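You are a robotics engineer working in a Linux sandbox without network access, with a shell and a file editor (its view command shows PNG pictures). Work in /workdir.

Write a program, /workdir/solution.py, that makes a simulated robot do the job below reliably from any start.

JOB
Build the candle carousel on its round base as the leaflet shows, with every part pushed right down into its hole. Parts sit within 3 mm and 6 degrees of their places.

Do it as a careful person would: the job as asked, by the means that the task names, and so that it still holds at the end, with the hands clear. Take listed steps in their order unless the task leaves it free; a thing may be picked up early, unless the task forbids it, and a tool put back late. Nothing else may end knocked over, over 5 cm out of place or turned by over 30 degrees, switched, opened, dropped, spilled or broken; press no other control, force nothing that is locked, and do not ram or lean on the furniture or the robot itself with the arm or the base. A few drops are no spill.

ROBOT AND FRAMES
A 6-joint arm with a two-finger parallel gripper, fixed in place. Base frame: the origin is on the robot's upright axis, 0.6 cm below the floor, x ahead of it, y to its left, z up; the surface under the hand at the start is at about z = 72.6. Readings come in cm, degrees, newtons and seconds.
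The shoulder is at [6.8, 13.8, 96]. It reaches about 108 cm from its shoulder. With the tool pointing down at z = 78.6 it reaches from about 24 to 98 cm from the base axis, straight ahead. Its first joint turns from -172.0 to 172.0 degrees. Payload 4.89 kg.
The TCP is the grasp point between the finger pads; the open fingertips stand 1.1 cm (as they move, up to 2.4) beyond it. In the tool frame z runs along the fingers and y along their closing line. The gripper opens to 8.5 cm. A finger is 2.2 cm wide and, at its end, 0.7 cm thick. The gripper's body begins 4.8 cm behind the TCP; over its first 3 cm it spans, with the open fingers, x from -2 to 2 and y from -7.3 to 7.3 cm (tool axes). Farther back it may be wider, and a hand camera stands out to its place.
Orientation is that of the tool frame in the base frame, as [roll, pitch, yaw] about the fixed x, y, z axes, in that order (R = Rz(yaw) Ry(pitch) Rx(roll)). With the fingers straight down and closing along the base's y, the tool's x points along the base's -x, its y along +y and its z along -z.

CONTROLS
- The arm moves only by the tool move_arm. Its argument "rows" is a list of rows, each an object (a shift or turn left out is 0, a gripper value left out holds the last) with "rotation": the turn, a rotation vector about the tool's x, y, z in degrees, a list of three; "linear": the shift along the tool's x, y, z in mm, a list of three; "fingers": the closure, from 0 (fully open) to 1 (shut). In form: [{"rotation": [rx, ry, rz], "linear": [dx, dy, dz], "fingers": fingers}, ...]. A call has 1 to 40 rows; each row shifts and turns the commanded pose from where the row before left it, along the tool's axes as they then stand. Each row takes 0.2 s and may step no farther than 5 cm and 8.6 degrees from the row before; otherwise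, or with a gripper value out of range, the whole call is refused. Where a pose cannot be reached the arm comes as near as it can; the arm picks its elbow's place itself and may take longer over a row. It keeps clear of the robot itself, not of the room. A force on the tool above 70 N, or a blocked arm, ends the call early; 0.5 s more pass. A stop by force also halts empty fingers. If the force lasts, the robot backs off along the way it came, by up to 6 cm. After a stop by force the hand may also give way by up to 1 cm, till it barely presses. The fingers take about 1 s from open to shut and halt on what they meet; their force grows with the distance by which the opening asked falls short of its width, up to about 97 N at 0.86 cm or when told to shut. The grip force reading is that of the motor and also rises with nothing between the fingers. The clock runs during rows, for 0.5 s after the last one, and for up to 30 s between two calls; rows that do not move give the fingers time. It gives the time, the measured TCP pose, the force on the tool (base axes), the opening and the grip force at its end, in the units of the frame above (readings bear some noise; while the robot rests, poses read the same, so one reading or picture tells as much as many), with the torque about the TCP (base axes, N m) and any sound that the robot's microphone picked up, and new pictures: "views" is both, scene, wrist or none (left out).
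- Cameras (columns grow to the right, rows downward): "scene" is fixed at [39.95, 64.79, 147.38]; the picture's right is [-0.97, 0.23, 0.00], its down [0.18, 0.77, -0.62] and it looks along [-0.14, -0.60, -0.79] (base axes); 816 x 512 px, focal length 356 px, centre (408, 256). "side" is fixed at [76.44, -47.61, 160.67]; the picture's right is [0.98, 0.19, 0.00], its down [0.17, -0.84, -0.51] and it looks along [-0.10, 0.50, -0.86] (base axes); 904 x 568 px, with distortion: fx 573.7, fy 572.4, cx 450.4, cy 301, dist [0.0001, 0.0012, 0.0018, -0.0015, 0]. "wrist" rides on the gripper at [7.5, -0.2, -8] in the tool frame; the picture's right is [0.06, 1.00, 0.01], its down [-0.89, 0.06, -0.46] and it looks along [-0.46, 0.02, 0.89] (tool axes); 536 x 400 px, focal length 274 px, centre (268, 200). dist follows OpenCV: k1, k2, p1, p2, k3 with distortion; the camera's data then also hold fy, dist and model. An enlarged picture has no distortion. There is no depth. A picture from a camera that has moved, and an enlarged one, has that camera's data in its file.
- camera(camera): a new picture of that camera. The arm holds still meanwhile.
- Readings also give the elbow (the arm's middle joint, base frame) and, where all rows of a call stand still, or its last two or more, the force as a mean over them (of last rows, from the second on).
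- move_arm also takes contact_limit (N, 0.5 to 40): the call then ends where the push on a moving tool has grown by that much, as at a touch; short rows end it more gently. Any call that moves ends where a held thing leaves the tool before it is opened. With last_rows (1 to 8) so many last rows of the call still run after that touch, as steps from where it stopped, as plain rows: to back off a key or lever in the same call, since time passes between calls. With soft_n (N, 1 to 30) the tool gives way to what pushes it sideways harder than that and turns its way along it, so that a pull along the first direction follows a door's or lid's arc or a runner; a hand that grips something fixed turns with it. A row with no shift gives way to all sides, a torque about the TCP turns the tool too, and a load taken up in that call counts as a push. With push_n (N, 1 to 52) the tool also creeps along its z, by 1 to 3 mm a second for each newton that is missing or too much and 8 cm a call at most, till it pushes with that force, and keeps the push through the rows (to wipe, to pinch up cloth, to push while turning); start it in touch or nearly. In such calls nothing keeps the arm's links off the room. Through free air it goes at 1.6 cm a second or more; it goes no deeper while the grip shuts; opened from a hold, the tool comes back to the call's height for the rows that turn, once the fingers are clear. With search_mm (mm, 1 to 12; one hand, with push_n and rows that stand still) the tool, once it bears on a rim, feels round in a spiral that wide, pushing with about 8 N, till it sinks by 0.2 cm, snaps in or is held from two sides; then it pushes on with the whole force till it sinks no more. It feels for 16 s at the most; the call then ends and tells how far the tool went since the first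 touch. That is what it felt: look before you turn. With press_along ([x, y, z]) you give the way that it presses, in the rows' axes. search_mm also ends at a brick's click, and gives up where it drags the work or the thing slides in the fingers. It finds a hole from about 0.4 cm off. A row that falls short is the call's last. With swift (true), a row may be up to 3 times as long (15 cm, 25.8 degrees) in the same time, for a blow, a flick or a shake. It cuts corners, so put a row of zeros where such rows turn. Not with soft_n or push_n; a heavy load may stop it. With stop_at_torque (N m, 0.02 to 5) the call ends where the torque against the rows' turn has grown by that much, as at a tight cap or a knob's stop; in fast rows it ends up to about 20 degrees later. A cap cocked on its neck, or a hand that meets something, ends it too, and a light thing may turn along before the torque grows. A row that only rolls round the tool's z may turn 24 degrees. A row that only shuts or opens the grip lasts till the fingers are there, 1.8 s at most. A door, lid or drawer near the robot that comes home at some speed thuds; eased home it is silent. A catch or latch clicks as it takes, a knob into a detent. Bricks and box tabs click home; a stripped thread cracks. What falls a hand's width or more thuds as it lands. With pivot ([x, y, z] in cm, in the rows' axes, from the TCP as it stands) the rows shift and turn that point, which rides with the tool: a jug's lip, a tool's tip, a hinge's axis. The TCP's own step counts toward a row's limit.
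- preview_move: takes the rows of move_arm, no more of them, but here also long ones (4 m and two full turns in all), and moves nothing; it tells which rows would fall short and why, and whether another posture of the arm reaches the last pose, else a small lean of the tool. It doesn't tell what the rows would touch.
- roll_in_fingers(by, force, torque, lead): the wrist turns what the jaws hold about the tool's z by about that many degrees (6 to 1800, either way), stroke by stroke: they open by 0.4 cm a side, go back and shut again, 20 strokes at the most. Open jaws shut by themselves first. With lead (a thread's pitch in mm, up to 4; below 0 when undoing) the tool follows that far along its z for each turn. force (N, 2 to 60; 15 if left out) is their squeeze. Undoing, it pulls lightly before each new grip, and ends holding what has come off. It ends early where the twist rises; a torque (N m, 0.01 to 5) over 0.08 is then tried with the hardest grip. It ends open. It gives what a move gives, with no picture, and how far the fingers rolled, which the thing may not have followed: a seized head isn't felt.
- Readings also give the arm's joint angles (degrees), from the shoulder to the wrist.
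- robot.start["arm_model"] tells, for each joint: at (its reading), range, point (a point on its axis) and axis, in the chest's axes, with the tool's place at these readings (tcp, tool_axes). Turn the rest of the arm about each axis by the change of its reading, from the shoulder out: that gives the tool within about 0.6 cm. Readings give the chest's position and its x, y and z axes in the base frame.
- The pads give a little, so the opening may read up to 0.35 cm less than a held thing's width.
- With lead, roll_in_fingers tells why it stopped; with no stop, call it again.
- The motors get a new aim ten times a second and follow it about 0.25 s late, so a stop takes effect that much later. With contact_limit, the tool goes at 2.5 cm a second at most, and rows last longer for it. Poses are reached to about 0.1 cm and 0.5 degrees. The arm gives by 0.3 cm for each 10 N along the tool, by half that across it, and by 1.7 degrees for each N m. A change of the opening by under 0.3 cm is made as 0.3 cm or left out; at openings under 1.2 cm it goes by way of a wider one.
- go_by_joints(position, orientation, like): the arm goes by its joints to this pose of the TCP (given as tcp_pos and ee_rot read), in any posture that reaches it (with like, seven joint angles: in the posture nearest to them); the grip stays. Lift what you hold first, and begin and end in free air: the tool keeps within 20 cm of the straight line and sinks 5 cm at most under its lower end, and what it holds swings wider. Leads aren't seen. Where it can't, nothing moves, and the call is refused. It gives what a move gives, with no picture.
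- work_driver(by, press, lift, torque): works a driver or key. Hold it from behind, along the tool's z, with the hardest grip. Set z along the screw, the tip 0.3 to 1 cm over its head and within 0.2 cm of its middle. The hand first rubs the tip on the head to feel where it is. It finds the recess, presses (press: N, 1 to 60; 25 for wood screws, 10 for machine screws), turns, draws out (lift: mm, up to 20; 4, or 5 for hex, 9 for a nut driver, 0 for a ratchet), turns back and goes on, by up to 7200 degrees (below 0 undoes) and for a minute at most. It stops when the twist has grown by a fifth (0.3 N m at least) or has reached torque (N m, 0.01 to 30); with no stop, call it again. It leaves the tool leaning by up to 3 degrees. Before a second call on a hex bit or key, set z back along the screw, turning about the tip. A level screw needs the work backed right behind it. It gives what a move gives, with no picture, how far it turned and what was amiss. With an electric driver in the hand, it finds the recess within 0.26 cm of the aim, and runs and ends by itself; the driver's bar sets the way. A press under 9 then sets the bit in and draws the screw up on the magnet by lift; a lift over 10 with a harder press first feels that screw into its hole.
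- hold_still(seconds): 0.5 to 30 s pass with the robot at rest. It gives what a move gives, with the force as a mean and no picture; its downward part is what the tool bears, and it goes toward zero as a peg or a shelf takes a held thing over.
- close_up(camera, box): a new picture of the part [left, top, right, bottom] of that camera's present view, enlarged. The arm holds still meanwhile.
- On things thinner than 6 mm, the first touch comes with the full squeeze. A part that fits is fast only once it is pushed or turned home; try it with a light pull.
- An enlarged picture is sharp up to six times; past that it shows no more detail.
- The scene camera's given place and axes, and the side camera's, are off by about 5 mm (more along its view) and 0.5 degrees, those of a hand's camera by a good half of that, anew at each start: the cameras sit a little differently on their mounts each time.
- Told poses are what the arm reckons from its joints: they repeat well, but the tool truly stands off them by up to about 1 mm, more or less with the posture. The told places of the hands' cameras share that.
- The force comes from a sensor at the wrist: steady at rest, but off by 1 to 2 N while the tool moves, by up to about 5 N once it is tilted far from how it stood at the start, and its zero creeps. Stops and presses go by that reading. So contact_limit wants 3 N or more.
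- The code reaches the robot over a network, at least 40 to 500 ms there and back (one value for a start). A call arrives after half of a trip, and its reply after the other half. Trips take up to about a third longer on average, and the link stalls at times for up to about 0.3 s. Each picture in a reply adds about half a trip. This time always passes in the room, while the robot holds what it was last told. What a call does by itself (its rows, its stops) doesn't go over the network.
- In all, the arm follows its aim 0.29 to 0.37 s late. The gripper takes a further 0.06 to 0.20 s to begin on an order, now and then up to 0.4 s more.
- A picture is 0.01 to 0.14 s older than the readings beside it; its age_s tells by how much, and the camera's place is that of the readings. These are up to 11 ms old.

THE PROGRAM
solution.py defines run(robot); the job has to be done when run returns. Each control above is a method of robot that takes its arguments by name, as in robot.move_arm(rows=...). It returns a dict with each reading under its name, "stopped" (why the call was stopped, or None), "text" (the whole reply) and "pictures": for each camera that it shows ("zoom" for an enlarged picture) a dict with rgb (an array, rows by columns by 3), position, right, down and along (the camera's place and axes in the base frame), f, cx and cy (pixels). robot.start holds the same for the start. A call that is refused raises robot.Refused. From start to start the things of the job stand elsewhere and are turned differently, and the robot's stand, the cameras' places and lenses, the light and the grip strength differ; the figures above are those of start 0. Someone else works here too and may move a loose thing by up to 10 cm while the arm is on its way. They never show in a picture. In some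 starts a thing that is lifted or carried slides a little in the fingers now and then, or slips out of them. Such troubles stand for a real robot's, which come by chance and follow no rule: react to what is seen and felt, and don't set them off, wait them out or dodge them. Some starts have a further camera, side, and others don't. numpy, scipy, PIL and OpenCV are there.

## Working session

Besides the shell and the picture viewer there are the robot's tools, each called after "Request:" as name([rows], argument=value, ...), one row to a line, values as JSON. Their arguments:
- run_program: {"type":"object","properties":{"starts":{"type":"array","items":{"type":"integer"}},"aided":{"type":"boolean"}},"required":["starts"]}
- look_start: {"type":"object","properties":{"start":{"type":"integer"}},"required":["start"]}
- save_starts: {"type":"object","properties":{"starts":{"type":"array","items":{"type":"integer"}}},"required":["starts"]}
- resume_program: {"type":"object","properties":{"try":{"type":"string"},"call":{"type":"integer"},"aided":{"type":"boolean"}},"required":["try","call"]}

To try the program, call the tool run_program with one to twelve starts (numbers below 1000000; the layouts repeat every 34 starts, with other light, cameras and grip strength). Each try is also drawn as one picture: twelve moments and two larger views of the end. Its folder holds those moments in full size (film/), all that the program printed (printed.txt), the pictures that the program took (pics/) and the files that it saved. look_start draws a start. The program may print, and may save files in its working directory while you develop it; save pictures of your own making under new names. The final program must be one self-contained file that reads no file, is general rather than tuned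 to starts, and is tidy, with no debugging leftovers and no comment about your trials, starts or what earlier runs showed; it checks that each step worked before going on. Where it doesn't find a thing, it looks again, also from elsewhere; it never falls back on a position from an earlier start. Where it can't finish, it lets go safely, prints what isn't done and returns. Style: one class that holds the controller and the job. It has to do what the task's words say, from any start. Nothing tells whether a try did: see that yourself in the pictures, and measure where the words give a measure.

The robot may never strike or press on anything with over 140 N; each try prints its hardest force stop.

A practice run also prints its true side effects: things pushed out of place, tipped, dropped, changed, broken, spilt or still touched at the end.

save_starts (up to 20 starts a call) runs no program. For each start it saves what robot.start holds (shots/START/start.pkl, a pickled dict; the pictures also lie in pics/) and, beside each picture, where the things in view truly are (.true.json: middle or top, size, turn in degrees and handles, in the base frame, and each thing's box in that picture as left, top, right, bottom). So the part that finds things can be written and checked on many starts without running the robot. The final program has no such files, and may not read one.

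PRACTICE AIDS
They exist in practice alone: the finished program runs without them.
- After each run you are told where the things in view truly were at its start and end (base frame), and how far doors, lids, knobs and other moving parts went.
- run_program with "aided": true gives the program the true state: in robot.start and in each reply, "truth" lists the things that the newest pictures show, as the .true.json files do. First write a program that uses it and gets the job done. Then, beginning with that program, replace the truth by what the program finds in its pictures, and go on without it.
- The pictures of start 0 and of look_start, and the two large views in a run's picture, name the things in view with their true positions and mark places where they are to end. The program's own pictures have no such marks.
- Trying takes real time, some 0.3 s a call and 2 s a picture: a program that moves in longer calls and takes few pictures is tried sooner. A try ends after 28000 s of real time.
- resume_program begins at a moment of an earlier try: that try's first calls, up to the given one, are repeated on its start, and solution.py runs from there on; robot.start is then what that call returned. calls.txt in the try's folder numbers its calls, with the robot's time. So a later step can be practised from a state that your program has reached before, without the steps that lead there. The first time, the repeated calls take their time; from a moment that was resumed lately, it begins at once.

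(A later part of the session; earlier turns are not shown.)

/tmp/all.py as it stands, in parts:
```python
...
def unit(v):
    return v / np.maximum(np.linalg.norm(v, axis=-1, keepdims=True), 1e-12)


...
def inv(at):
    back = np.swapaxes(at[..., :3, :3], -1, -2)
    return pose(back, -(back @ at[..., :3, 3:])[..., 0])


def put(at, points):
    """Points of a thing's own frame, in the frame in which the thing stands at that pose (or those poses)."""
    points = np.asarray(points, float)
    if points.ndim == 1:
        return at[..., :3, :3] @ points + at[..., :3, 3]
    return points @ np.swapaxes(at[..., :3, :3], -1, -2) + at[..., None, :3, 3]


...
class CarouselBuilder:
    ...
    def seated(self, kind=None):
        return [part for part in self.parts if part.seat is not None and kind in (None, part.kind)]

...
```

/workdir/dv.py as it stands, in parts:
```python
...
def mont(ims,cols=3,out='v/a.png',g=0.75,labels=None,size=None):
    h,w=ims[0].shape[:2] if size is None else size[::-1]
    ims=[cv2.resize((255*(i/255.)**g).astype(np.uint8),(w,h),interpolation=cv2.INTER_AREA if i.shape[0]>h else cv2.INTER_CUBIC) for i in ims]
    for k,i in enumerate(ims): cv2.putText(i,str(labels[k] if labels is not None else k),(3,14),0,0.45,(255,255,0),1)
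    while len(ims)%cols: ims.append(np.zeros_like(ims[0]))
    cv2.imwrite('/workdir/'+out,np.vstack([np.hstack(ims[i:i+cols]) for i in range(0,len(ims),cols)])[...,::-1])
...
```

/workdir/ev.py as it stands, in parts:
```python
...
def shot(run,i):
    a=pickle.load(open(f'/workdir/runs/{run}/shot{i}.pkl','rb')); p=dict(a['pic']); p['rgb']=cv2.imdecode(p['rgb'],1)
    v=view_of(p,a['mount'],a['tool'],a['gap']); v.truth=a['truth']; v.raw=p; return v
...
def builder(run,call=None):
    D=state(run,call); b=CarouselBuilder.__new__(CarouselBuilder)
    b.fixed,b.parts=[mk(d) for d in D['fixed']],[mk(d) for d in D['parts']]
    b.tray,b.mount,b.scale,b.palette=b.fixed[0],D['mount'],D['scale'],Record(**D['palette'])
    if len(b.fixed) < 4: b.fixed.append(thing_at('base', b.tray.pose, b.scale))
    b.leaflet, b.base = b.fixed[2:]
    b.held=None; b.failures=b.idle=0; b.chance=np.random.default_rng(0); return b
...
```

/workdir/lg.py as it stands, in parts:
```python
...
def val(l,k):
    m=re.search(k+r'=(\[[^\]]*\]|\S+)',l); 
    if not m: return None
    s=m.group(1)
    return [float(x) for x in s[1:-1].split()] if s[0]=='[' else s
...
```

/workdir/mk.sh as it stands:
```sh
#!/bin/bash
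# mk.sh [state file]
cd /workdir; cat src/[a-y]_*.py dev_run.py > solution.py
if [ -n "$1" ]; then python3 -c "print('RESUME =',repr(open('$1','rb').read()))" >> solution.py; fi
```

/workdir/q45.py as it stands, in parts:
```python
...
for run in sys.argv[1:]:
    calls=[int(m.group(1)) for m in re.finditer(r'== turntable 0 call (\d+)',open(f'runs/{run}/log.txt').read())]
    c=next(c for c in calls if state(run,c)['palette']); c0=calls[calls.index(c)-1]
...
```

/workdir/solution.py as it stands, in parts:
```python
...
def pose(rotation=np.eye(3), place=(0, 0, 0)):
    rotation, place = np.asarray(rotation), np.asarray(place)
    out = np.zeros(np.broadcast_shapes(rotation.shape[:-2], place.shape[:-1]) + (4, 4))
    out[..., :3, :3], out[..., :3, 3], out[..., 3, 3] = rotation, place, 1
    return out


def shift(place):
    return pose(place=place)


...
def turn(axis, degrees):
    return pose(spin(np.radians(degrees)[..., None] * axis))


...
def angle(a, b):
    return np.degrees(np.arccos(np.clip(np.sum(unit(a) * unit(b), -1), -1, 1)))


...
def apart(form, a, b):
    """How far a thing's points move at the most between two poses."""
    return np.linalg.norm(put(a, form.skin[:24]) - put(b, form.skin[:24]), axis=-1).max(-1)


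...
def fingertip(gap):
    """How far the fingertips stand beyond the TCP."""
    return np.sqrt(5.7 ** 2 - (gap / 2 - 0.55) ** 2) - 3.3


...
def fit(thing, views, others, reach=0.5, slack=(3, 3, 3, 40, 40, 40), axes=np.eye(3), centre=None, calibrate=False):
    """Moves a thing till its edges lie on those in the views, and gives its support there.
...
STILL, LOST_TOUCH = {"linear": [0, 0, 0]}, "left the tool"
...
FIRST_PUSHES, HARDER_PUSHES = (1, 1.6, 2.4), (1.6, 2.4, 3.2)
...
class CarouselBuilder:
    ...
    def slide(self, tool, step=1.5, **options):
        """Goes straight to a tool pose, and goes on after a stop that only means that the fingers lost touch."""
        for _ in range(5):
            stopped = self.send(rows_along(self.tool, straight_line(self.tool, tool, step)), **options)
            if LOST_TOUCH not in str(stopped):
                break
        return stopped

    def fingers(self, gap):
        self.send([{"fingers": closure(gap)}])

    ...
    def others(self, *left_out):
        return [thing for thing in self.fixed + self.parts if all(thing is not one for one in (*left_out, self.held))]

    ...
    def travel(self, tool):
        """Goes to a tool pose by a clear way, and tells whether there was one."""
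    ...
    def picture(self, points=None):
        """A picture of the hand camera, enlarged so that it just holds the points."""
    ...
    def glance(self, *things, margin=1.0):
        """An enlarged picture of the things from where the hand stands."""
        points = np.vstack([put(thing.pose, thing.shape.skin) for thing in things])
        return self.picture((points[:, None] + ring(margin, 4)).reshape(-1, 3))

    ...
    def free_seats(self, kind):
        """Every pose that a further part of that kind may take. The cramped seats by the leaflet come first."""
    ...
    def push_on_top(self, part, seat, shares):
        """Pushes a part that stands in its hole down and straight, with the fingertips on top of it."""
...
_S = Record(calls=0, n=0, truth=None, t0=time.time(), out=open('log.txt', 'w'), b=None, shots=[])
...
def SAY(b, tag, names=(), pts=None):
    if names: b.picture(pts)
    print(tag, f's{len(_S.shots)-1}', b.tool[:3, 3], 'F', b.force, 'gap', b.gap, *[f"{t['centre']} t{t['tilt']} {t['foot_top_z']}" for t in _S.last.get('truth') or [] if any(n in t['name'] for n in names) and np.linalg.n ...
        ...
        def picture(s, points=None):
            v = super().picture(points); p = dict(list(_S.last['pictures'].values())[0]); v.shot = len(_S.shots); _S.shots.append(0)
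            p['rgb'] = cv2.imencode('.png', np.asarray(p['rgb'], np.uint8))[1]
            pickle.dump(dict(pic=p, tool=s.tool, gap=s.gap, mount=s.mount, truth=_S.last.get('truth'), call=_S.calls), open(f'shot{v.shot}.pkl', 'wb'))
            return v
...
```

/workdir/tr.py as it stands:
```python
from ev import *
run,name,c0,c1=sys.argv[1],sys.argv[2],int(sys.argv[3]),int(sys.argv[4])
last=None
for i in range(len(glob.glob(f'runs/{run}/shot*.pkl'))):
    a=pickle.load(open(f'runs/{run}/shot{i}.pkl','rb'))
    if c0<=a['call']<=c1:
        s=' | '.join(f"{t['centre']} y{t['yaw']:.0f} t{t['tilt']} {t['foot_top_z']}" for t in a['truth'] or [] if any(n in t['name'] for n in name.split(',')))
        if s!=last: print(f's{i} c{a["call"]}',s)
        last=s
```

```bash
cd /workdir; cat > cr.py <<'E'
import sys,re,glob
from lg import val
for f in sorted(sum([glob.glob(f'/workdir/runs/{r}/log.txt') for r in ARGS],[])):
    on=False; cur=''
    for l in open(f):
        w=l.split()
        if l.startswith('=='):
            on = w[1]=='cross' or (w[1]=='candle' and w[2]=='0'); held=False
            if on: cur+=' |'
            kind=w[1]; continue
        if not on or len(w)<3: continue
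        t=w[2]
        if t=='before':
            if abs(val(l,'grip')[2]-2.25)>0.4 or abs(val(l,'axis')[2]+1)>0.02: on=False
            continue
        if t=='down': cur+=f' d{val(l,"off")[2]:.1f}'
        elif t=='push': cur+=f' {"t" if "gap=" in l else ""}{val(l,"off")[2]:.1f}/{val(l,"force")[2]:.0f}'
        elif t=='grip' and val(l,'slid')=='True': cur+=' SLID'
        elif t=='sorted': cur+=' '+' '.join(x for x in l.split('proud=')[1].split()[:-1] if abs(float(x[2:]))>0.16)
        elif t=='TROUBLE': cur+=' !'
    if len(cur.split())>12: print(f.split('/')[-2].replace('start',''),cur[:330])
E
python3 -c "
import sys
ARGS=['03*','04*','05*']; sys.argv=sys.argv[:1]
exec(open('cr.py').read())"; ls -d runs/0[345]*/log.txt | wc -l; python3 ev.py 054_start8033 s100 s101 s103 s126 s128 s132; grep -n "def top_of" -A16 src/*.py; grep -n "def pushes" -A10 src/*.py; grep -n "def mont" -A8 *.py | head -12
```

```text
031_374  | ! | ! | |  | d-0.4 t0.6/26 0.4/21 0.4/24 -0.5/27 ! | cr5.56 | t0.6/27 0.0/28 -0.8/32 
032_374  | d-0.3 t5.2/15 SLID t2.0/14 SLID ! | cr5.79 | 5.7/29 5.7/37 4.2/38 2.8/39 1.4/38 0.2/40 0.0/50 0.0/52  |
035_4423  | d-0.3 t5.4/16 t1.7/12 SLID ! | cr5.51 | 0.1/30 0.1/38 0.1/38  |
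038_374  | ! |  | d-0.3 t5.2/15 SLID t2.0/14 SLID ! | cr5.82 | 5.7/29 5.7/37 4.1/37 3.4/41 2.8/27 1.6/43 1.7/2 1.7/40  |  | SLID ! | ! | ! | ! | ! | SLID ! | ! | ! | ! | ! | ! | ! | ! | ! | ! | !
038_4139  | ! |  | d-0.3 t5.8/1 1.0/24 0.3/30 0.2/38 0.2/38 0.0/49 0.0/52  |
042_374  | d-0.2 t5.3/15 SLID 5.9/23 5.7/36 5.7/38 4.5/39 3.4/39 2.3/39 1.1/39 0.1/41 0.1/52  |
044_6027  | d-0.2 t5.6/21 t2.1/24 SLID ! | cr4.69 | t4.7/3 t4.5/-0 SLID 4.0/24 3.0/28 2.1/27 1.0/27 0.0/31 0.0/37  |
044_6029  | d-0.4 t5.9/1 6.0/21 6.0/38 5.2/42 4.3/42 3.6/42 2.8/42 1.9/42 1.1/42 ! | cr1.10 | 1.1/28 0.3/45 0.3/52 0.3/52 cr0.30 | 0.2/33 0.2/38 0.2/50 0.2/53 cr0.21 | 0.2/33 0.2/50 0.2/52 cr0.19 |
047_6029  | d-0.3 t5.9/2 6.0/21 6.0/37 5.1/42 4.2/42 3.5/42 2.5/42 1.6/42 0.9/42 0.1/44 0.1/51  |
047_6038  | d-0.2 d-0.2 t5.7/24 t1.5/13 SLID ! | pi0.91 cr5.17 | pi0.89 cr5.18 | pi0.90 cr5.18 | pi0.88 cr5.18 | t5.2/13 t2.4/20 SLID ! | pi0.91 cr4.88 | t4.9/8 t2.7/18 SLID 3.8/20 2.4/24 1.6/30 1.6/38 1.4/50 1.2/52 1.3/40 1.2/52 pi0.71 cr1.23 | 1.3/34 1.3/39 1.2/50 1.3/54 pi0.70 cr1.21 | 1.3/28 1.2/50 1.2/53 pi0.69 cr1.11 | 0.4/35 0.4/3
048_6038  | 0.9/22 0.7/36 0.7/39 0.0/45 0.0/51 pi0.91 pi0.89 | 0.9/23 0.8/36 0.8/38 0.0/44 0.0/52 pi0.90 | 0.8/20 0.8/26 0.2/35 0.5/38 -0.0/30 -0.1/49  | SLID d-0.3 t5.5/19 t2.1/21 SLID ! | cr5.09 | t5.1/12 t2.4/19 SLID 3.8/20 2.5/24 1.3/25 0.3/30 0.2/38 0.1/37 0.1/38  |
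054_8033  | 0.4/22 0.4/25 0.0/33 0.0/38 pi0.74 | 0.7/20 0.7/26 0.6/37 0.6/39 0.0/44 0.0/51  | d-0.2 t5.2/13 t2.0/13 t0.7/27 SLID 1.0/24 0.9/36 0.9/39 0.8/50 1.0/53 ! | cr0.87 | 0.9/36 1.0/50 1.0/52 cr0.86 | 1.6/34 1.6/39 1.6/52 1.6/52 cr0.85 | 0.1/30 0.1/39  |
054_8042  | ! | cr4.75 | t4.8/7 t2.8/22 SLID 4.8/31 4.0/43 3.2/43 2.4/43 1.7/43 0.9/43 0.1/45 0.1/52  |
109
src/g_grips.py:38:def top_of(kind, scale):
src/g_grips.py-39-    """Where the fingertips can push on a part from above, and their opening for that."""
src/g_grips.py-40-    place, gap = {"turntable": (SHAFT_TOP * Z, 0.05), "tree": (3.9 * Z, 1.5), "pillar": (14.3 * Z, 1.15),
src/g_grips.py-41-                  "cross": (0.97 * Z, 1.45), "candle": (7.85 * Z, 0.65), "hub": (HUB_TOP * Z, 2.2),
src/g_grips.py-42-                  "vane": ([0.5, 0, 1.185], 0.05)}[kind]
src/g_grips.py-43-    return np.multiply(place, scale), gap * scale
src/g_grips.py-44-
src/g_grips.py-45-
src/g_grips.py-46-def pushes(tip, gap, leans):
src/g_grips.py-47-    """Tool poses with the fingertips at a point, leaning by so many degrees to all sides."""
src/g_grips.py-48-    azimuth, lean, roll = np.array(list(product(range(0, 360, 15), leans, range(0, 360, 45)))).T
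src/g_grips.py-49-    return shift(tip) @ turn(Z, azimuth) @ turn(Y, 180 - lean) @ turn(Z, roll) @ shift(-fingertip(gap) * Z)
src/g_grips.py-50-
src/g_grips.py-51-
src/g_grips.py-52-@lru_cache(None)
src/g_grips.py-53-def grips(kind, scale):
src/g_grips.py-54-    """The ways to hold a part, best first, with the tool's pose in the part's frame.
src/g_grips.py:46:def pushes(tip, gap, leans):
src/g_grips.py-47-    """Tool poses with the fingertips at a point, leaning by so many degrees to all sides."""
src/g_grips.py-48-    azimuth, lean, roll = np.array(list(product(range(0, 360, 15), leans, range(0, 360, 45)))).T
src/g_grips.py-49-    return shift(tip) @ turn(Z, azimuth) @ turn(Y, 180 - lean) @ turn(Z, roll) @ shift(-fingertip(gap) * Z)
src/g_grips.py-50-
src/g_grips.py-51-
src/g_grips.py-52-@lru_cache(None)
src/g_grips.py-53-def grips(kind, scale):
src/g_grips.py-54-    """The ways to hold a part, best first, with the tool's pose in the part's frame.
src/g_grips.py-55-
src/g_grips.py-56-    A skewed grip only serves to move the part elsewhere, unless the part turns square as the fingers close.
dv.py:3:def mont(ims,cols=3,out='v/a.png',g=0.75,labels=None,size=None):
dv.py-4-    h,w=ims[0].shape[:2] if size is None else size[::-1]
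dv.py-5-    ims=[cv2.resize((255*(i/255.)**g).astype(np.uint8),(w,h),interpolation=cv2.INTER_AREA if i.shape[0]>h else cv2.INTER_CUBIC) for i in ims]
dv.py-6-    for k,i in enumerate(ims): cv2.putText(i,str(labels[k] if labels is not None else k),(3,14),0,0.45,(255,255,0),1)
dv.py-7-    while len(ims)%cols: ims.append(np.zeros_like(ims[0]))
dv.py-8-    cv2.imwrite('/workdir/'+out,np.vstack([np.hstack(ims[i:i+cols]) for i in range(0,len(ims),cols)])[...,::-1])
dv.py-9-def ortho(p,o,ex,ey,xr,yr,ppc,grid=1.0,h=None):
dv.py-10-    from cal0 import pr
dv.py-11-    xs=np.arange(xr[0],xr[1],1/ppc); ys=np.arange(yr[0],yr[1],1/ppc)
```

View /workdir/v/a.png

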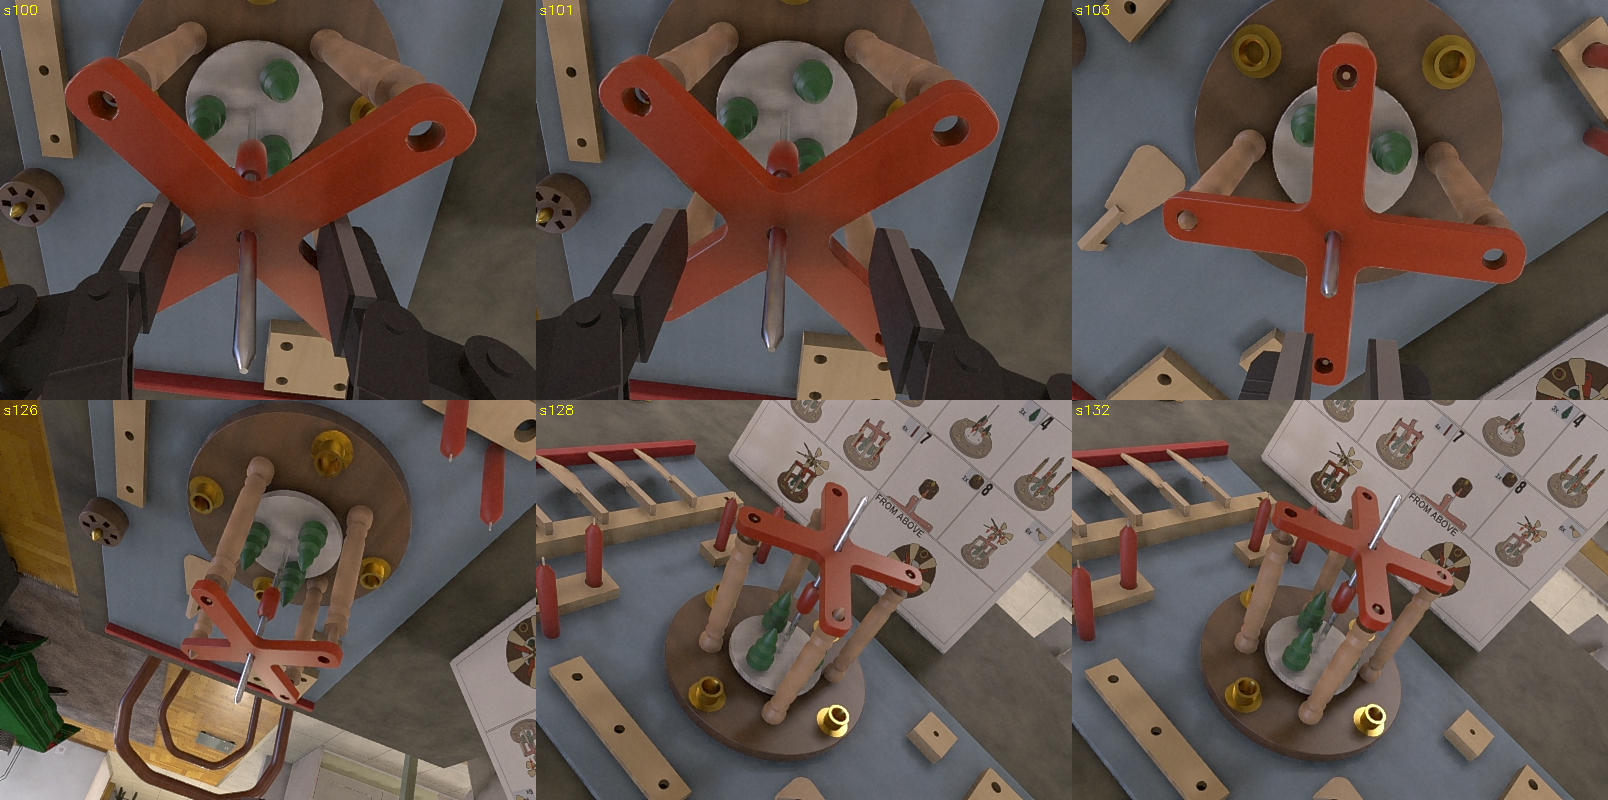

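```bash
cd /workdir; cat > pins.py <<'E'
from ev import *
import re
for run in sorted(sum([glob.glob(f'runs/{r}') for r in sys.argv[1:]],[])):
    run=run[5:]
    try: calls=re.findall(r'== cross 0 call (\d+)',open(f'runs/{run}/log.txt').read())
    except Exception: continue
    out=[]
    for c in calls:
        try: b=builder(run,int(c))
        except Exception: continue
        if len(b.seated('pillar'))<4: continue
        o=[]
        for p in b.seated('pillar'):
            own=inv(b.base.pose)@p.pose; tip=put(own,16*b.scale*Z); nom=p.seat[:3,3]
            r=unit(nom*[1,1,0]); t=np.cross(Z,r); d=tip-nom
            o.append('%+.2f,%+.2f'%(d@r,d@t))
        s=' '.join(o)
        if s not in out: out.append(s)
    if out: print(run.replace('start',''),' | '.join(out[:3]))
E
python3 pins.py '05[014]*' '047_start60[23]*'; python3 tr.py 054_start8033 pillar 340 470 | cut -c1-260
```

```text
047_6020 -0.03,-0.02 -0.02,+0.02 -0.03,+0.02 -0.01,-0.04
047_6021 +0.00,+0.02 -0.00,-0.01 -0.00,+0.07 +0.00,-0.03
047_6024 +0.03,+0.01 -0.05,+0.00 -0.03,+0.03 -0.01,+0.07
047_6025 -0.05,+0.04 +0.04,+0.05 -0.03,+0.05 +0.02,-0.08
047_6029 -0.02,+0.05 -0.03,-0.02 -0.02,+0.04 +0.01,+0.04
047_6036 +0.03,-0.02 -0.03,+0.05 -0.00,+0.03 -0.01,-0.04
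047_6038 +0.11,+0.44 -0.14,-0.01 -0.06,+0.08 -0.04,-0.05
047_6039 -0.01,-0.02 -0.02,-0.05 +0.06,+0.00 -0.08,-0.02
050_7005 +0.02,+0.01 -0.00,+0.06 +0.01,-0.03 -0.05,+0.02
050_7006 -0.02,+0.04 -0.04,+0.02 +0.03,+0.02 +0.03,+0.03
050_7008 -0.06,+0.03 -0.01,+0.05 +0.00,+0.04 +0.01,-0.01
050_7009 -0.04,+0.05 -0.05,+0.06 +0.07,-0.02 -0.01,+0.01
050_7011 -0.06,-0.00 -0.07,-0.03 -0.03,-0.02 -0.06,-0.02
050_7012 -0.03,-0.01 +0.01,+0.01 +0.02,-0.03 -0.00,-0.04
050_7014 -0.04,-0.00 +0.01,-0.02 +0.06,+0.04 +0.03,-0.03
050_7015 -0.01,+0.08 -0.01,+0.03 -0.01,+0.05 +0.06,+0.01
050_7016 -0.02,+0.01 +0.03,+0.01 +0.01,+0.01 -0.02,+0.01
051_7018 +0.00,-0.05 -0.02,+0.01 -0.00,-0.03 -0.01,+0.01
051_7019 +0.05,-0.00 +0.02,-0.03 -0.09,-0.00 +0.03,+0.04
051_7021 +0.03,+0.01 -0.03,-0.00 -0.04,+0.10 +0.03,+0.01
051_7022 +0.01,-0.07 -0.01,-0.08 -0.05,+0.04 -0.02,+0.02
051_7024 -0.01,-0.03 -0.03,+0.05 +0.00,-0.00 -0.00,-0.01
051_7025 +0.04,-0.02 +0.00,+0.04 -0.03,+0.06 -0.08,-0.02
051_7026 -0.04,-0.01 -0.01,+0.06 -0.01,+0.01 +0.04,+0.01
051_7027 +0.01,-0.01 +0.01,+0.07 +0.02,+0.04 -0.05,-0.03
051_7028 +0.04,+0.02 -0.07,-0.02 +0.02,+0.04 -0.00,+0.04
054_8033 +0.44,+0.06 +0.07,-0.39 +0.00,+0.00 -0.02,+0.01 | +0.41,+0.18 +0.07,-0.38 -0.00,+0.00 -0.02,+0.00 | +0.41,+0.17 +0.09,-0.30 +0.01,-0.00 -0.01,+0.00
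054_8042 -0.03,-0.07 -0.09,-0.02 +0.09,+0.03 -0.06,+0.06
s79 c341 [71.1, 36.7, 80.2] y171 t0 [72.8, 87.6] | [64.5, 43.0, 80.6] y124 t2 [73.2, 88.1] | [65.1, 30.2, 80.2] y-131 t0 [72.8, 87.6] | [58.5, 36.4, 80.9] y162 t2 [73.5, 88.3]
s85 c374 [71.1, 36.7, 80.2] y171 t0 [72.8, 87.6] | [64.4, 43.0, 80.2] y124 t2 [72.8, 87.6] | [65.1, 30.2, 80.2] y-131 t0 [72.8, 87.6] | [58.5, 36.4, 80.9] y162 t2 [73.5, 88.3]
s89 c402 [71.1, 36.7, 80.2] y171 t0 [72.8, 87.6] | [64.4, 43.0, 80.2] y124 t2 [72.8, 87.6] | [65.1, 30.2, 80.2] y-131 t0 [72.8, 87.6] | [58.4, 36.4, 80.2] y162 t1 [72.8, 87.6]
s100 c438 [71.1, 36.8, 80.2] y171 t0 [72.8, 87.6] | [64.5, 43.0, 80.2] y124 t2 [72.8, 87.6] | [65.1, 30.2, 80.2] y-131 t0 [72.8, 87.6] | [58.5, 36.3, 80.2] y162 t1 [72.8, 87.6]
s103 c461 [71.2, 36.7, 80.2] y171 t1 [72.8, 87.6] | [64.6, 42.9, 80.2] y124 t1 [72.8, 87.6] | [65.2, 30.2, 80.2] y-131 t1 [72.8, 87.6] | [58.6, 36.2, 80.2] y162 t1 [72.8, 87.6]
```

```bash
cd /workdir; awk '/^== pillar/{p=1} /^== cross/{p=0} p' runs/054_start8033/log.txt | grep -E "==|before|push|down|ease|seated|sorted" | cut -d' ' -f2- | sed 's/support=[0-9.]* //' | cut -c1-130; ./mk.sh runs/054_start8042/state304.pkl; cat >> solution.py <<'E'
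def EXP(b):
    cross = next(p for p in b.parts if p.kind == 'cross')
    SAY(b, 'start', ('cross', 'turnt'))
    t = next(t for t in _S.last['truth'] if 'cross' in t['name']); print(t)
    cross.pose = shift(np.array(t['centre']) - 0.5 * Z) @ turn(Z, t['yaw'])
    r = fit(cross, [b.glance(cross)], b.others(cross), 0.5, (0.3, 0.3, 0, 1, 1, 15)); print(r.support, cross.pose)
    seat = b.free_seats('cross'); seat = seat.seats[apart(cross.shape, shift(6 * Z) @ seat.poses, cross.pose).argmin()]
    send = b.send
    def spy(rows, **k):
        s = send(rows, **k)
        if k: SAY(b, str(k)[:22], ('cross', 'turnt')); print('  tilt', angle(b.tool[:3, 2], -Z), _S.last.get('moment'))
        return s
    b.send = spy
    b.push_on_top(cross, seat, FIRST_PUSHES)
E
```

```text
pillar 0 call 219 parts 20 real 409 cpu 91
c224 before move=[-0.00 -0.03 0.00] tilt=19.83 cost=0.32 skew=0.00 grip=[-3.17 0.00 9.40] axis=[0.34 -0.00 -0.94]
c239 down nudge=[0.00 0.00 0.00] off=[0.04 -0.00 -0.20] force=[0.22 0.34 0.57]
c240 down off=[0.04 -0.02 -0.28] force=[0.22 0.24 0.77] firm=True
c244 push off=[0.07 0.03 0.84] force=[-1.68 -1.65 13.28]
c245 push off=[0.09 0.03 0.83] force=[-2.46 -2.30 15.69]
c246 push off=[0.12 0.08 0.76] force=[-2.85 -2.43 22.55]
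c247 push off=[0.11 0.09 0.74] force=[-3.01 -2.12 25.16]
c248 push off=[0.05 0.24 0.17] force=[-4.83 -0.81 31.05]
c249 push off=[0.03 0.26 -0.26] force=[-5.45 -0.47 33.78]
c250 ease off=0.00 force=[-0.18 2.74 6.17]
c253 seated support=[0.34] off=[0.01 0.02 -0.03] turn=[0.44 0.65 0.11]
pillar 1 call 253 parts 20 real 519 cpu 95
c257 before move=[0.00 -0.02 0.00] tilt=19.94 cost=0.32 skew=0.00 grip=[-3.17 0.00 9.40] axis=[0.34 0.00 -0.94]
c271 down nudge=[0.00 0.00 0.00] off=[-0.02 -0.01 -0.28] force=[-0.22 0.02 0.54]
c272 down off=[0.04 0.04 -0.58] force=[-0.82 -0.28 0.54] firm=True
c273 push off=[0.01 0.04 0.61] force=[-1.76 -0.46 13.10]
c274 push off=[0.06 0.08 0.46] force=[-2.41 -1.17 21.93]
c275 push off=[0.07 0.06 0.23] force=[-2.59 -0.98 23.29]
c276 push off=[0.09 0.06 0.03] force=[-2.55 -0.89 23.22]
c277 push off=[0.06 0.06 -0.02] force=[-2.74 -1.23 24.39]
c278 push off=[0.06 0.06 -0.02] force=[-2.82 -1.41 24.76]
c279 ease off=-0.01 force=[1.98 0.72 4.14]
c282 seated support=[0.55] off=[-0.02 0.02 0.01] turn=[0.10 0.11 0.09]
pillar 2 call 282 parts 20 real 612 cpu 100
c286 before move=[0.01 -0.03 0.00] tilt=20.03 cost=0.32 skew=0.00 grip=[-3.17 -0.00 9.40] axis=[0.34 0.00 -0.94]
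c299 down nudge=[0.00 0.00 0.00] off=[-0.05 -0.01 -0.22] force=[0.67 -0.17 0.87]
c300 down off=[0.04 0.02 -0.45] force=[-0.23 0.53 0.97] firm=True
c301 push off=[-0.03 0.03 0.72] force=[-1.54 0.60 14.12]
c302 push off=[0.03 -0.00 0.53] force=[-3.49 0.52 22.67]
c303 push off=[0.03 0.01 0.51] force=[-3.41 0.28 25.11]
c304 push off=[0.02 -0.00 -0.11] force=[-4.38 0.11 31.47]
c305 push off=[0.03 -0.01 -0.45] force=[-5.04 -0.17 35.44]
c306 ease off=0.00 force=[3.27 2.23 3.97]
c310 seated support=[0.61] off=[0.01 -0.02 0.03] turn=[-0.17 -0.01 0.11]
pillar 3 call 310 parts 20 real 707 cpu 107
c314 before move=[-0.02 -0.01 0.00] tilt=19.79 cost=0.32 skew=0.00 grip=[-3.17 0.00 9.40] axis=[0.34 0.00 -0.94]
c329 down nudge=[0.00 0.00 0.00] off=[-0.01 -0.09 -0.20] force=[0.29 -0.17 0.50]
c330 down off=[0.07 0.04 -0.25] force=[0.49 0.23 0.40] firm=True
c334 push off=[0.11 0.12 0.90] force=[-3.08 -2.16 13.51]
c335 push off=[0.12 0.13 0.89] force=[-3.38 -2.45 15.48]
c336 push off=[0.11 0.14 0.84] force=[-3.45 -2.66 22.41]
c337 push off=[0.14 0.14 0.83] force=[-3.79 -2.18 25.34]
c338 push off=[0.11 0.26 -0.08] force=[-4.94 -1.48 27.89]
c339 push off=[0.09 0.27 -0.81] force=[-5.84 -1.80 29.79]
c340 ease off=0.00 force=[-0.01 2.93 4.10]
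c344 seated support=[0.38] off=[-0.00 0.03 0.01] turn=[0.19 0.74 0.16]
c356 sorted proud=tu0.01 tr0.02 tr-0.01 tr0.01 pi0.49 pi0.74 pi0.03 pi0.03 parts=20
```

Request:
resume_program(try="053_start8042", call=332, aided=true)

```text
start 8042: the program ran to its end; ended at 627 s after 40 calls; force stops 0; side effects: none; picture: runs/055_start8042/film.png
truly, at the start (base frame, cm): carousel turntable middle [73.1, 20.9, 83.9], turned 169.0 degrees; small turned tree middle [29.5, 22.5, 75.8], turned 131.0 degrees; small turned tree middle [47.5, 4.5, 76.7], turned 64.0 degrees; small turned tree middle [43.9, 17.1, 76.7], turned 153.0 degrees; turned pillar middle [75.0, 11.0, 81.9], turned -48.0 degrees; turned pillar middle [79.6, 15.1, 81.9], turned -5.0 degrees; turned pillar middle [78.5, 7.0, 81.9], turned -63.0 degrees; turned pillar middle [83.2, 11.0, 81.9], turned 163.0 degrees; carousel cross middle [61.8, 2.0, 74.2], turned 84.0 degrees; thin candle middle [32.3, 28.6, 77.6], turned -157.0 degrees; thin candle middle [33.6, 32.8, 77.6], turned 23.0 degrees; thin candle middle [48.1, 42.6, 77.6], turned -55.0 degrees; thin candle middle [50.8, 48.3, 77.6], turned 136.0 degrees; vane hub middle [49.4, 9.4, 75.8], turned -68.0 degrees; wooden vane middle [24.2, 36.3, 75.9], turned 132.0 degrees; wooden vane middle [28.5, 40.1, 75.9], turned 132.0 degrees
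truly, at the end (base frame, cm): carousel turntable middle [54.1, 26.9, 84.4], turned -168.0 degrees; small turned tree middle [51.8, 24.7, 79.0], turned -93.0 degrees; small turned tree middle [53.5, 30.0, 79.0], turned 117.0 degrees; small turned tree middle [57.1, 25.9, 79.0], turned 159.0 degrees; turned pillar middle [47.5, 27.2, 81.9], turned 85.0 degrees; turned pillar middle [53.7, 20.2, 81.9], turned 30.0 degrees; turned pillar middle [60.8, 26.4, 81.9], turned -49.0 degrees; turned pillar middle [54.6, 33.5, 81.9], turned -110.0 degrees; carousel cross middle [54.1, 26.8, 88.5], turned 86.0 degrees; thin candle middle [32.3, 28.6, 77.6], turned -157.0 degrees; thin candle middle [33.6, 32.8, 77.6], turned 23.0 degrees; thin candle middle [48.1, 42.6, 77.6], turned -55.0 degrees; thin candle middle [50.8, 48.3, 77.6], turned 136.0 degrees; vane hub middle [49.4, 9.4, 75.8], turned -68.0 degrees; wooden vane middle [24.2, 36.3, 75.9], turned 132.0 degrees; wooden vane middle [28.5, 40.1, 75.9], turned 132.0 degrees

 [-0.01  0.01  1.   93.9 ]
 [ 0.    0.    0.    1.  ]]
{'contact_limit': 6} s2 [54.26 26.88 99.23] F [-0.1  0.4 -0.2] gap 1.44 [54.2, 26.9, 94.4] t1 [93.7, 95.1]
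  tilt 0.10000000000019954 None
{'contact_limit': 5} s3 [54.22 26.79 97.36] F [ 0.  -0.1  0. ] gap 1.44 [54.2, 26.9, 94.4] t1 [93.7, 95.0]
  tilt 0.1414213203376504 None
{'contact_limit': 24} s4 [54.34 26.82 97.33] F [-0.2  0.1  1. ] gap 1.44 [54.2, 26.9, 94.4] t0 [93.8, 95.0]
  tilt 0.10000000000019954 None
{'push_n': 24, 'press_ s5 [54.3  26.8  97.31] F [ 0.27  0.29 20.98] gap 1.44 [54.1, 26.9, 94.4] t0 [93.8, 95.0]
  tilt 0.6324543760811571 None
{'push_n': 38.40000000 s6 [54.29 26.79 97.29] F [ 0.68  0.04 37.3 ] gap 1.47 [54.1, 26.9, 94.4] t0 [93.9, 94.9]
  tilt 0.36055462063010363 None
{'push_n': 52, 'press_ s7 [54.34 26.83 96.59] F [ 1.07 -0.17 42.56] gap 1.53 [54.2, 26.9, 93.6] t0 [93.1, 94.2]
  tilt 0.4472128689413922 None
{'push_n': 52, 'press_ s8 [54.19 26.81 95.66] F [ 1.74  0.65 42.3 ] gap 0.63 [54.1, 26.9, 84.4] t0 [74.6, 94.3] [54.0, 26.8, 92.7] t0 [92.2, 93.3]
  tilt 0.1414213203376504 None
{'push_n': 52, 'press_ s9 [54.28 26.72 94.89] F [ 1.43 -1.59 41.79] gap 2.25 [54.2, 27.0, 84.5] t1 [74.6, 94.3] [54.1, 27.0, 92.1] t8 [90.5, 93.8]
  tilt 0.22360670692926835 None
{'push_n': 52, 'press_ s10 [54.23 26.8  94.47] F [ 0.99 -1.91 46.35] gap 1.59 [54.1, 27.0, 84.5] t1 [74.6, 94.3] [54.1, 27.0, 91.5] t6 [90.3, 92.8]
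  tilt 0.0 None
{'push_n': 52, 'press_ s11 [54.3  26.75 93.76] F [ 0.86 -2.54 45.75] gap 1.41 [54.2, 26.9, 84.4] t0 [74.6, 94.3] [54.1, 26.9, 90.8] t2 [90.1, 91.5]
  tilt 0.22360670692926835 None
{'push_n': 52, 'press_ s12 [54.25 26.79 92.92] F [ 2.23 -1.57 44.41] gap 1.17 [54.1, 26.9, 84.5] t1 [74.5, 94.4] [54.0, 27.0, 90.0] t3 [89.1, 90.9]
  tilt 0.1414213203376504 None
{'push_n': 52, 'press_ s13 [54.24 26.75 92.26] F [ 1.92 -2.99 44.23] gap 1.2 [54.1, 26.9, 84.4] t1 [74.6, 94.3] [54.1, 27.0, 89.3] t4 [88.3, 90.4]
  tilt 0.1414213203376504 None
{'push_n': 52, 'press_ s14 [54.25 26.89 91.64] F [ 0.7  -0.65 45.21] gap 1.17 [54.2, 27.0, 84.5] t1 [74.5, 94.4] [54.1, 27.1, 88.7] t2 [88.0, 89.5]
  tilt 0.49999999999986244 None
{'push_n': 52, 'press_ s15 [54.25 26.91 91.57] F [ 0.27 -0.38 50.93] gap 1.17 [54.2, 27.0, 84.5] t1 [74.5, 94.4] [54.1, 27.1, 88.7] t1 [88.0, 89.4]
  tilt 0.5999999999999389 None
{'push_n': 52, 'press_ s16 [54.27 26.92 91.54] F [ 0.08 -0.31 51.43] gap 1.17 [54.2, 27.0, 84.5] t1 [74.5, 94.4] [54.1, 27.1, 88.6] t1 [88.0, 89.3]
  tilt 0.49999999999986244 None
```

```bash
cd /workdir; python3 ev.py 055_start8042 s6 s7 s8 s9 s10 s12; python3 - <<'E'
from ev import *
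ims=[shot('055_start8042',i).raw['rgb'][130:400,90:450] for i in (5,7,8,9,10,12)]
mont(ims,3,labels=[5,7,8,9,10,12],size=(540,405),g=0.55)
E
```

```text
(no output)
```

View /workdir/v/a.png

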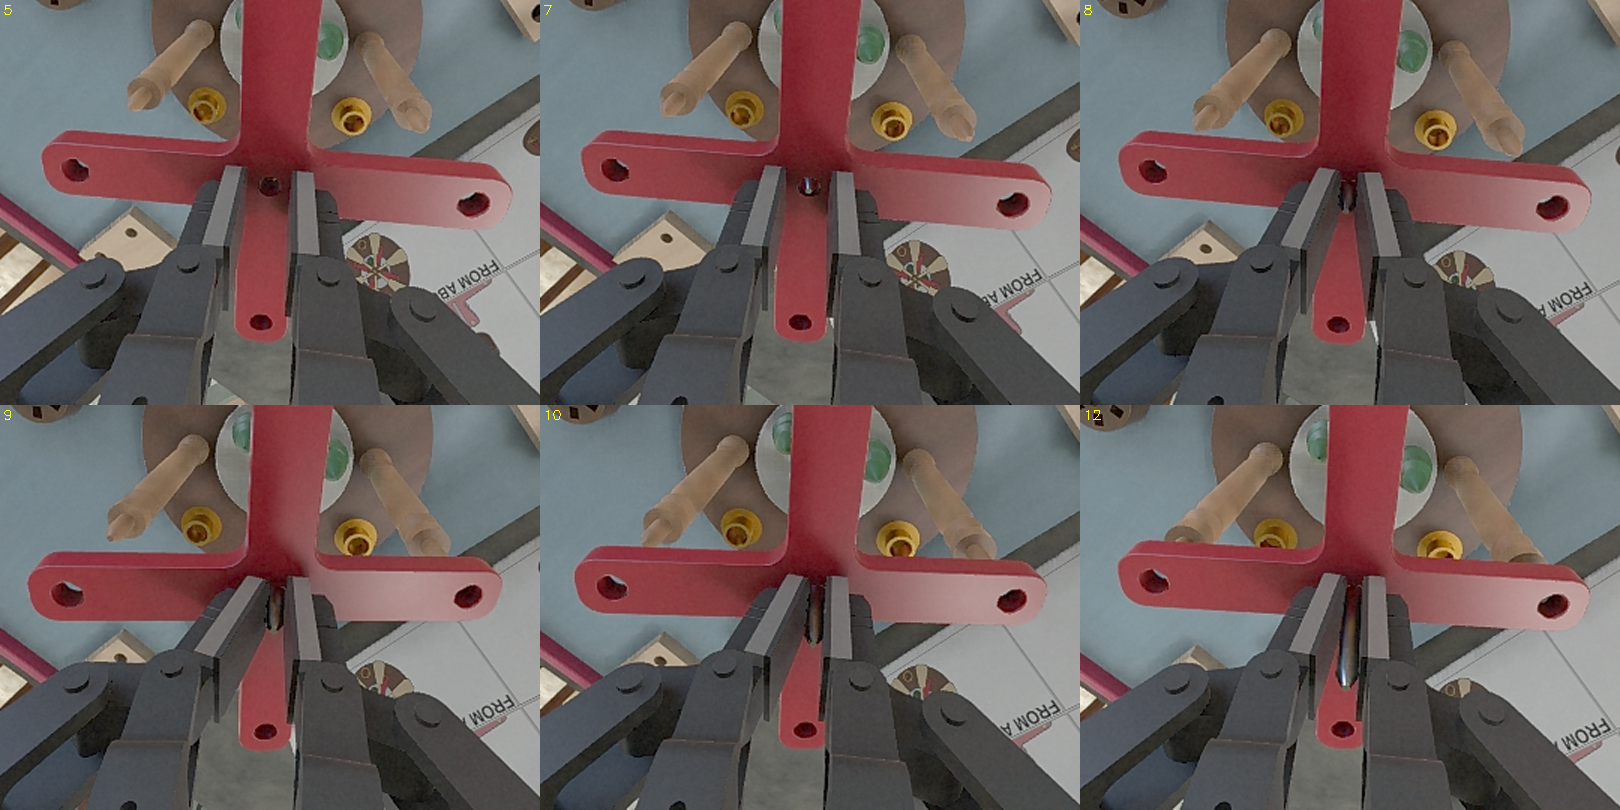

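```bash
cd /workdir; ./mk.sh runs/054_start8042/state304.pkl; cat >> solution.py <<'E'
def EXP(b):
    cross = next(p for p in b.parts if p.kind == 'cross')
    spot = np.r_[cross.pose[:2, 3], b.tray.pose[2, 3]]
    cross.pose = shift(np.array([54.2, 26.9, 93.9])) @ turn(Z, 86)
    for gap in (0.7, 1.0, 1.45, 3.0, 8.5):
        touch = shift(spot) @ turn(Y, 180) @ shift(-fingertip(gap) * Z)
        b.fingers(gap)
        b.travel(shift(3 * Z) @ touch)
        b.slide(shift(-0.3 * Z) @ touch, 0.3, contact_limit=4)
        out = ['%.2f' % b.gap]
        for push in (25, 38, 45, 45, 52, 52, 52, 52):
            s = b.send([STILL] * 8, push_n=push, press_along=(-b.tool[2, :3]).tolist())
            out.append('%.0fN z%.2f g%.2f%s' % (b.force[2], b.tool[2, 3] - touch[2, 3], b.gap, '!' if s else ''))
            if b.tool[2, 3] - touch[2, 3] < -0.8: break
        b.picture()
        print(gap, *out, sep=' | ')
        b.slide(shift(5 * Z) @ touch, 0.5)
E
```

```text
(no output)
```

Request:
resume_program(try="053_start8042", call=332, aided=true)

```text
start 8042: the program ran to its end; ended at 726 s after 73 calls; force stops 0; side effects: none; picture: runs/056_start8042/film.png
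truly, at the start (base frame, cm): carousel turntable middle [73.1, 20.9, 83.9], turned 169.0 degrees; small turned tree middle [29.5, 22.5, 75.8], turned 131.0 degrees; small turned tree middle [47.5, 4.5, 76.7], turned 64.0 degrees; small turned tree middle [43.9, 17.1, 76.7], turned 153.0 degrees; turned pillar middle [75.0, 11.0, 81.9], turned -48.0 degrees; turned pillar middle [79.6, 15.1, 81.9], turned -5.0 degrees; turned pillar middle [78.5, 7.0, 81.9], turned -63.0 degrees; turned pillar middle [83.2, 11.0, 81.9], turned 163.0 degrees; carousel cross middle [61.8, 2.0, 74.2], turned 84.0 degrees; thin candle middle [32.3, 28.6, 77.6], turned -157.0 degrees; thin candle middle [33.6, 32.8, 77.6], turned 23.0 degrees; thin candle middle [48.1, 42.6, 77.6], turned -55.0 degrees; thin candle middle [50.8, 48.3, 77.6], turned 136.0 degrees; vane hub middle [49.4, 9.4, 75.8], turned -68.0 degrees; wooden vane middle [24.2, 36.3, 75.9], turned 132.0 degrees; wooden vane middle [28.5, 40.1, 75.9], turned 132.0 degrees
truly, at the end (base frame, cm): carousel turntable middle [54.3, 26.9, 84.4], turned -168.0 degrees; small turned tree middle [52.1, 24.7, 79.0], turned -93.0 degrees; small turned tree middle [53.6, 30.0, 79.0], turned 117.0 degrees; small turned tree middle [57.3, 26.0, 79.0], turned 160.0 degrees; turned pillar middle [47.6, 27.2, 81.9], turned 85.0 degrees; turned pillar middle [53.9, 20.2, 81.9], turned 30.0 degrees; turned pillar middle [60.9, 26.5, 81.9], turned -49.0 degrees; turned pillar middle [54.7, 33.5, 81.9], turned -109.0 degrees; carousel cross middle [54.3, 26.9, 94.4], turned 87.0 degrees; thin candle middle [32.5, 28.6, 77.6], turned -157.0 degrees; thin candle middle [33.8, 32.8, 77.6], turned 23.0 degrees; thin candle middle [48.2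, 42.6, 77.6], turned -54.0 degrees; thin candle middle [50.9, 48.3, 77.6], turned 136.0 degrees; vane hub middle [49.6, 9.4, 75.8], turned -68.0 degrees; wooden vane middle [24.4, 36.2, 75.9], turned 132.0 degrees; wooden vane middle [28.6, 40.0, 75.9], turned 132.0 degrees
0.7 | 0.69 | 22N z0.07 g0.69 | 37N z0.07 g0.69 | 44N z0.07 g0.69 | 45N z0.07 g0.69 | 51N z0.06 g0.72 | 52N z0.06 g0.72 | 52N z0.06 g0.72 | 52N z0.06 g0.72
1.0 | 0.96 | 22N z0.08 g0.99 | 37N z0.08 g1.05 | 44N z0.08 g1.05 | 45N z0.08 g1.05 | 51N z0.08 g1.05 | 52N z0.08 g1.05 | 52N z0.08 g1.05 | 52N z0.08 g1.05
1.45 | 1.47 | 22N z0.08 g1.53 | 37N z0.09 g1.23 | 44N z0.09 g1.23 | 45N z0.09 g1.23 | 51N z0.09 g1.23 | 52N z0.09 g1.23 | 52N z0.09 g1.23 | 52N z0.09 g1.23
3.0 | 3.03 | 23N z0.10 g2.85 | 37N z0.10 g2.85 | 44N z0.10 g2.85 | 45N z0.10 g2.85 | 51N z0.10 g2.85 | 52N z0.10 g2.85 | 52N z0.09 g2.85 | 52N z0.09 g2.85
8.5 | 8.52 | 22N z0.09 g8.55 | 37N z0.09 g8.55 | 44N z0.08 g8.55 | 45N z0.08 g8.55 | 51N z0.08 g8.61 | 52N z0.08 g8.61 | 52N z0.08 g8.61 | 52N z0.08 g8.61
```

```bash
cd /workdir; cat > /tmp/exp1.py <<'E'
def EXP(b):
    cross = next(p for p in b.parts if p.kind == 'cross')
    SAY(b, 'start', ('cross',))
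    t = next(t for t in _S.last['truth'] if 'cross' in t['name'])
    cross.pose = shift(np.array(t['centre']) - 0.5 * Z) @ turn(Z, t['yaw'])
    r = fit(cross, [b.glance(cross)], b.others(cross), 0.5, (0.3, 0.3, 0, 1, 1, 15))
    seat = b.free_seats('cross'); seat = seat.seats[apart(cross.shape, shift(6 * Z) @ seat.poses, cross.pose).argmin()]
    send = b.send
    def spy(rows, **k):
        s = send(rows, **k)
        if 'push_n' in k: SAY(b, '%.0f' % k['push_n'], ('cross',))
        return s
    b.send = spy
    b.push_on_top(cross, seat, FIRST_PUSHES)
E
./mk.sh runs/054_start8042/state304.pkl; sed -i 's/"cross": (0.97 \* Z, 1.45)/"cross": (0.97 * Z, 6.0)/' solution.py; cat /tmp/exp1.py >> solution.py; grep -n "def fingertip" -A5 src/*.py;  grep -n "def access" -A22 src/*.py; grep -n "def symmetries" -A8 src/*.py
```

```text
src/c_arm.py:51:def fingertip(gap):
src/c_arm.py-52-    """How far the fingertips stand beyond the TCP."""
src/c_arm.py-53-    return np.sqrt(5.7 ** 2 - (gap / 2 - 0.55) ** 2) - 3.3
src/c_arm.py-54-
src/c_arm.py-55-
src/c_arm.py-56-def closure(gap):
src/g_grips.py:77:def access(things, tools, width, rise):
src/g_grips.py-78-    """What it costs to take or leave a part at each tool pose; infinite where the hand can't.
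src/g_grips.py-79-
src/g_grips.py-80-    The open hand comes and goes along its fingers, and the hand with the part along the upright.
src/g_grips.py-81-    """
src/g_grips.py-82-    room = np.full(len(tools), 0.8)
src/g_grips.py-83-    steps = [(0, 0), (0.01, 0), (2, 0), (4, 0), (BACK_OFF, 0), (0, rise / 2), (0, rise)]
src/g_grips.py-84-    for back, up in steps:
src/g_grips.py-85-        moved = shift(up * Z) @ tools @ shift(-back * Z)
src/g_grips.py-86-        room[joint_room(joints_for(moved)) < 2] = 0
src/g_grips.py-87-        left = room > 0.04
src/g_grips.py-88-        if not left.any():
src/g_grips.py-89-            break
src/g_grips.py-90-        room[left] = np.minimum(room[left], clearance(things, moved[left], width + PLAY * (back > 0), limit=0.8))
src/g_grips.py-91-    cost = (0.3 / np.maximum(room, 0.01) - 0.375 + (angle(tools[:, :3, 2], -Z) / 50) ** 2
src/g_grips.py-92-            + np.maximum(20 - joint_room(joints_for(tools)), 0) / 15)
src/g_grips.py-93-    return np.where(room > 0.04, cost, np.inf)
src/g_grips.py-94-
src/g_grips.py-95-
src/g_grips.py-96-def awkwardness(part, things):
src/g_grips.py-97-    """What it costs to take a part by the easiest grip."""
src/g_grips.py-98-    least = 30.0
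src/g_grips.py-99-    for grip in grips(part.kind, part.shape.scale):
src/g_grips.py:8:def symmetries(kind):
src/g_grips.py-9-    count = {"turntable": 3, "cross": 4, "hub": 6, "vane": 1}.get(kind, 24)
src/g_grips.py-10-    return turn(Z, np.arange(count) * 360 / count)
src/g_grips.py-11-
src/g_grips.py-12-
src/g_grips.py-13-def hold(place, width, cost=0.0, closing=Y, azimuth=0, leans=range(-180, 180, 10), square=None):
src/g_grips.py-14-    return Record(place=np.array(place, float), width=width, cost=cost, closing=closing, azimuth=azimuth, leans=leans,
src/g_grips.py-15-                  square=square)
src/g_grips.py-16-
```

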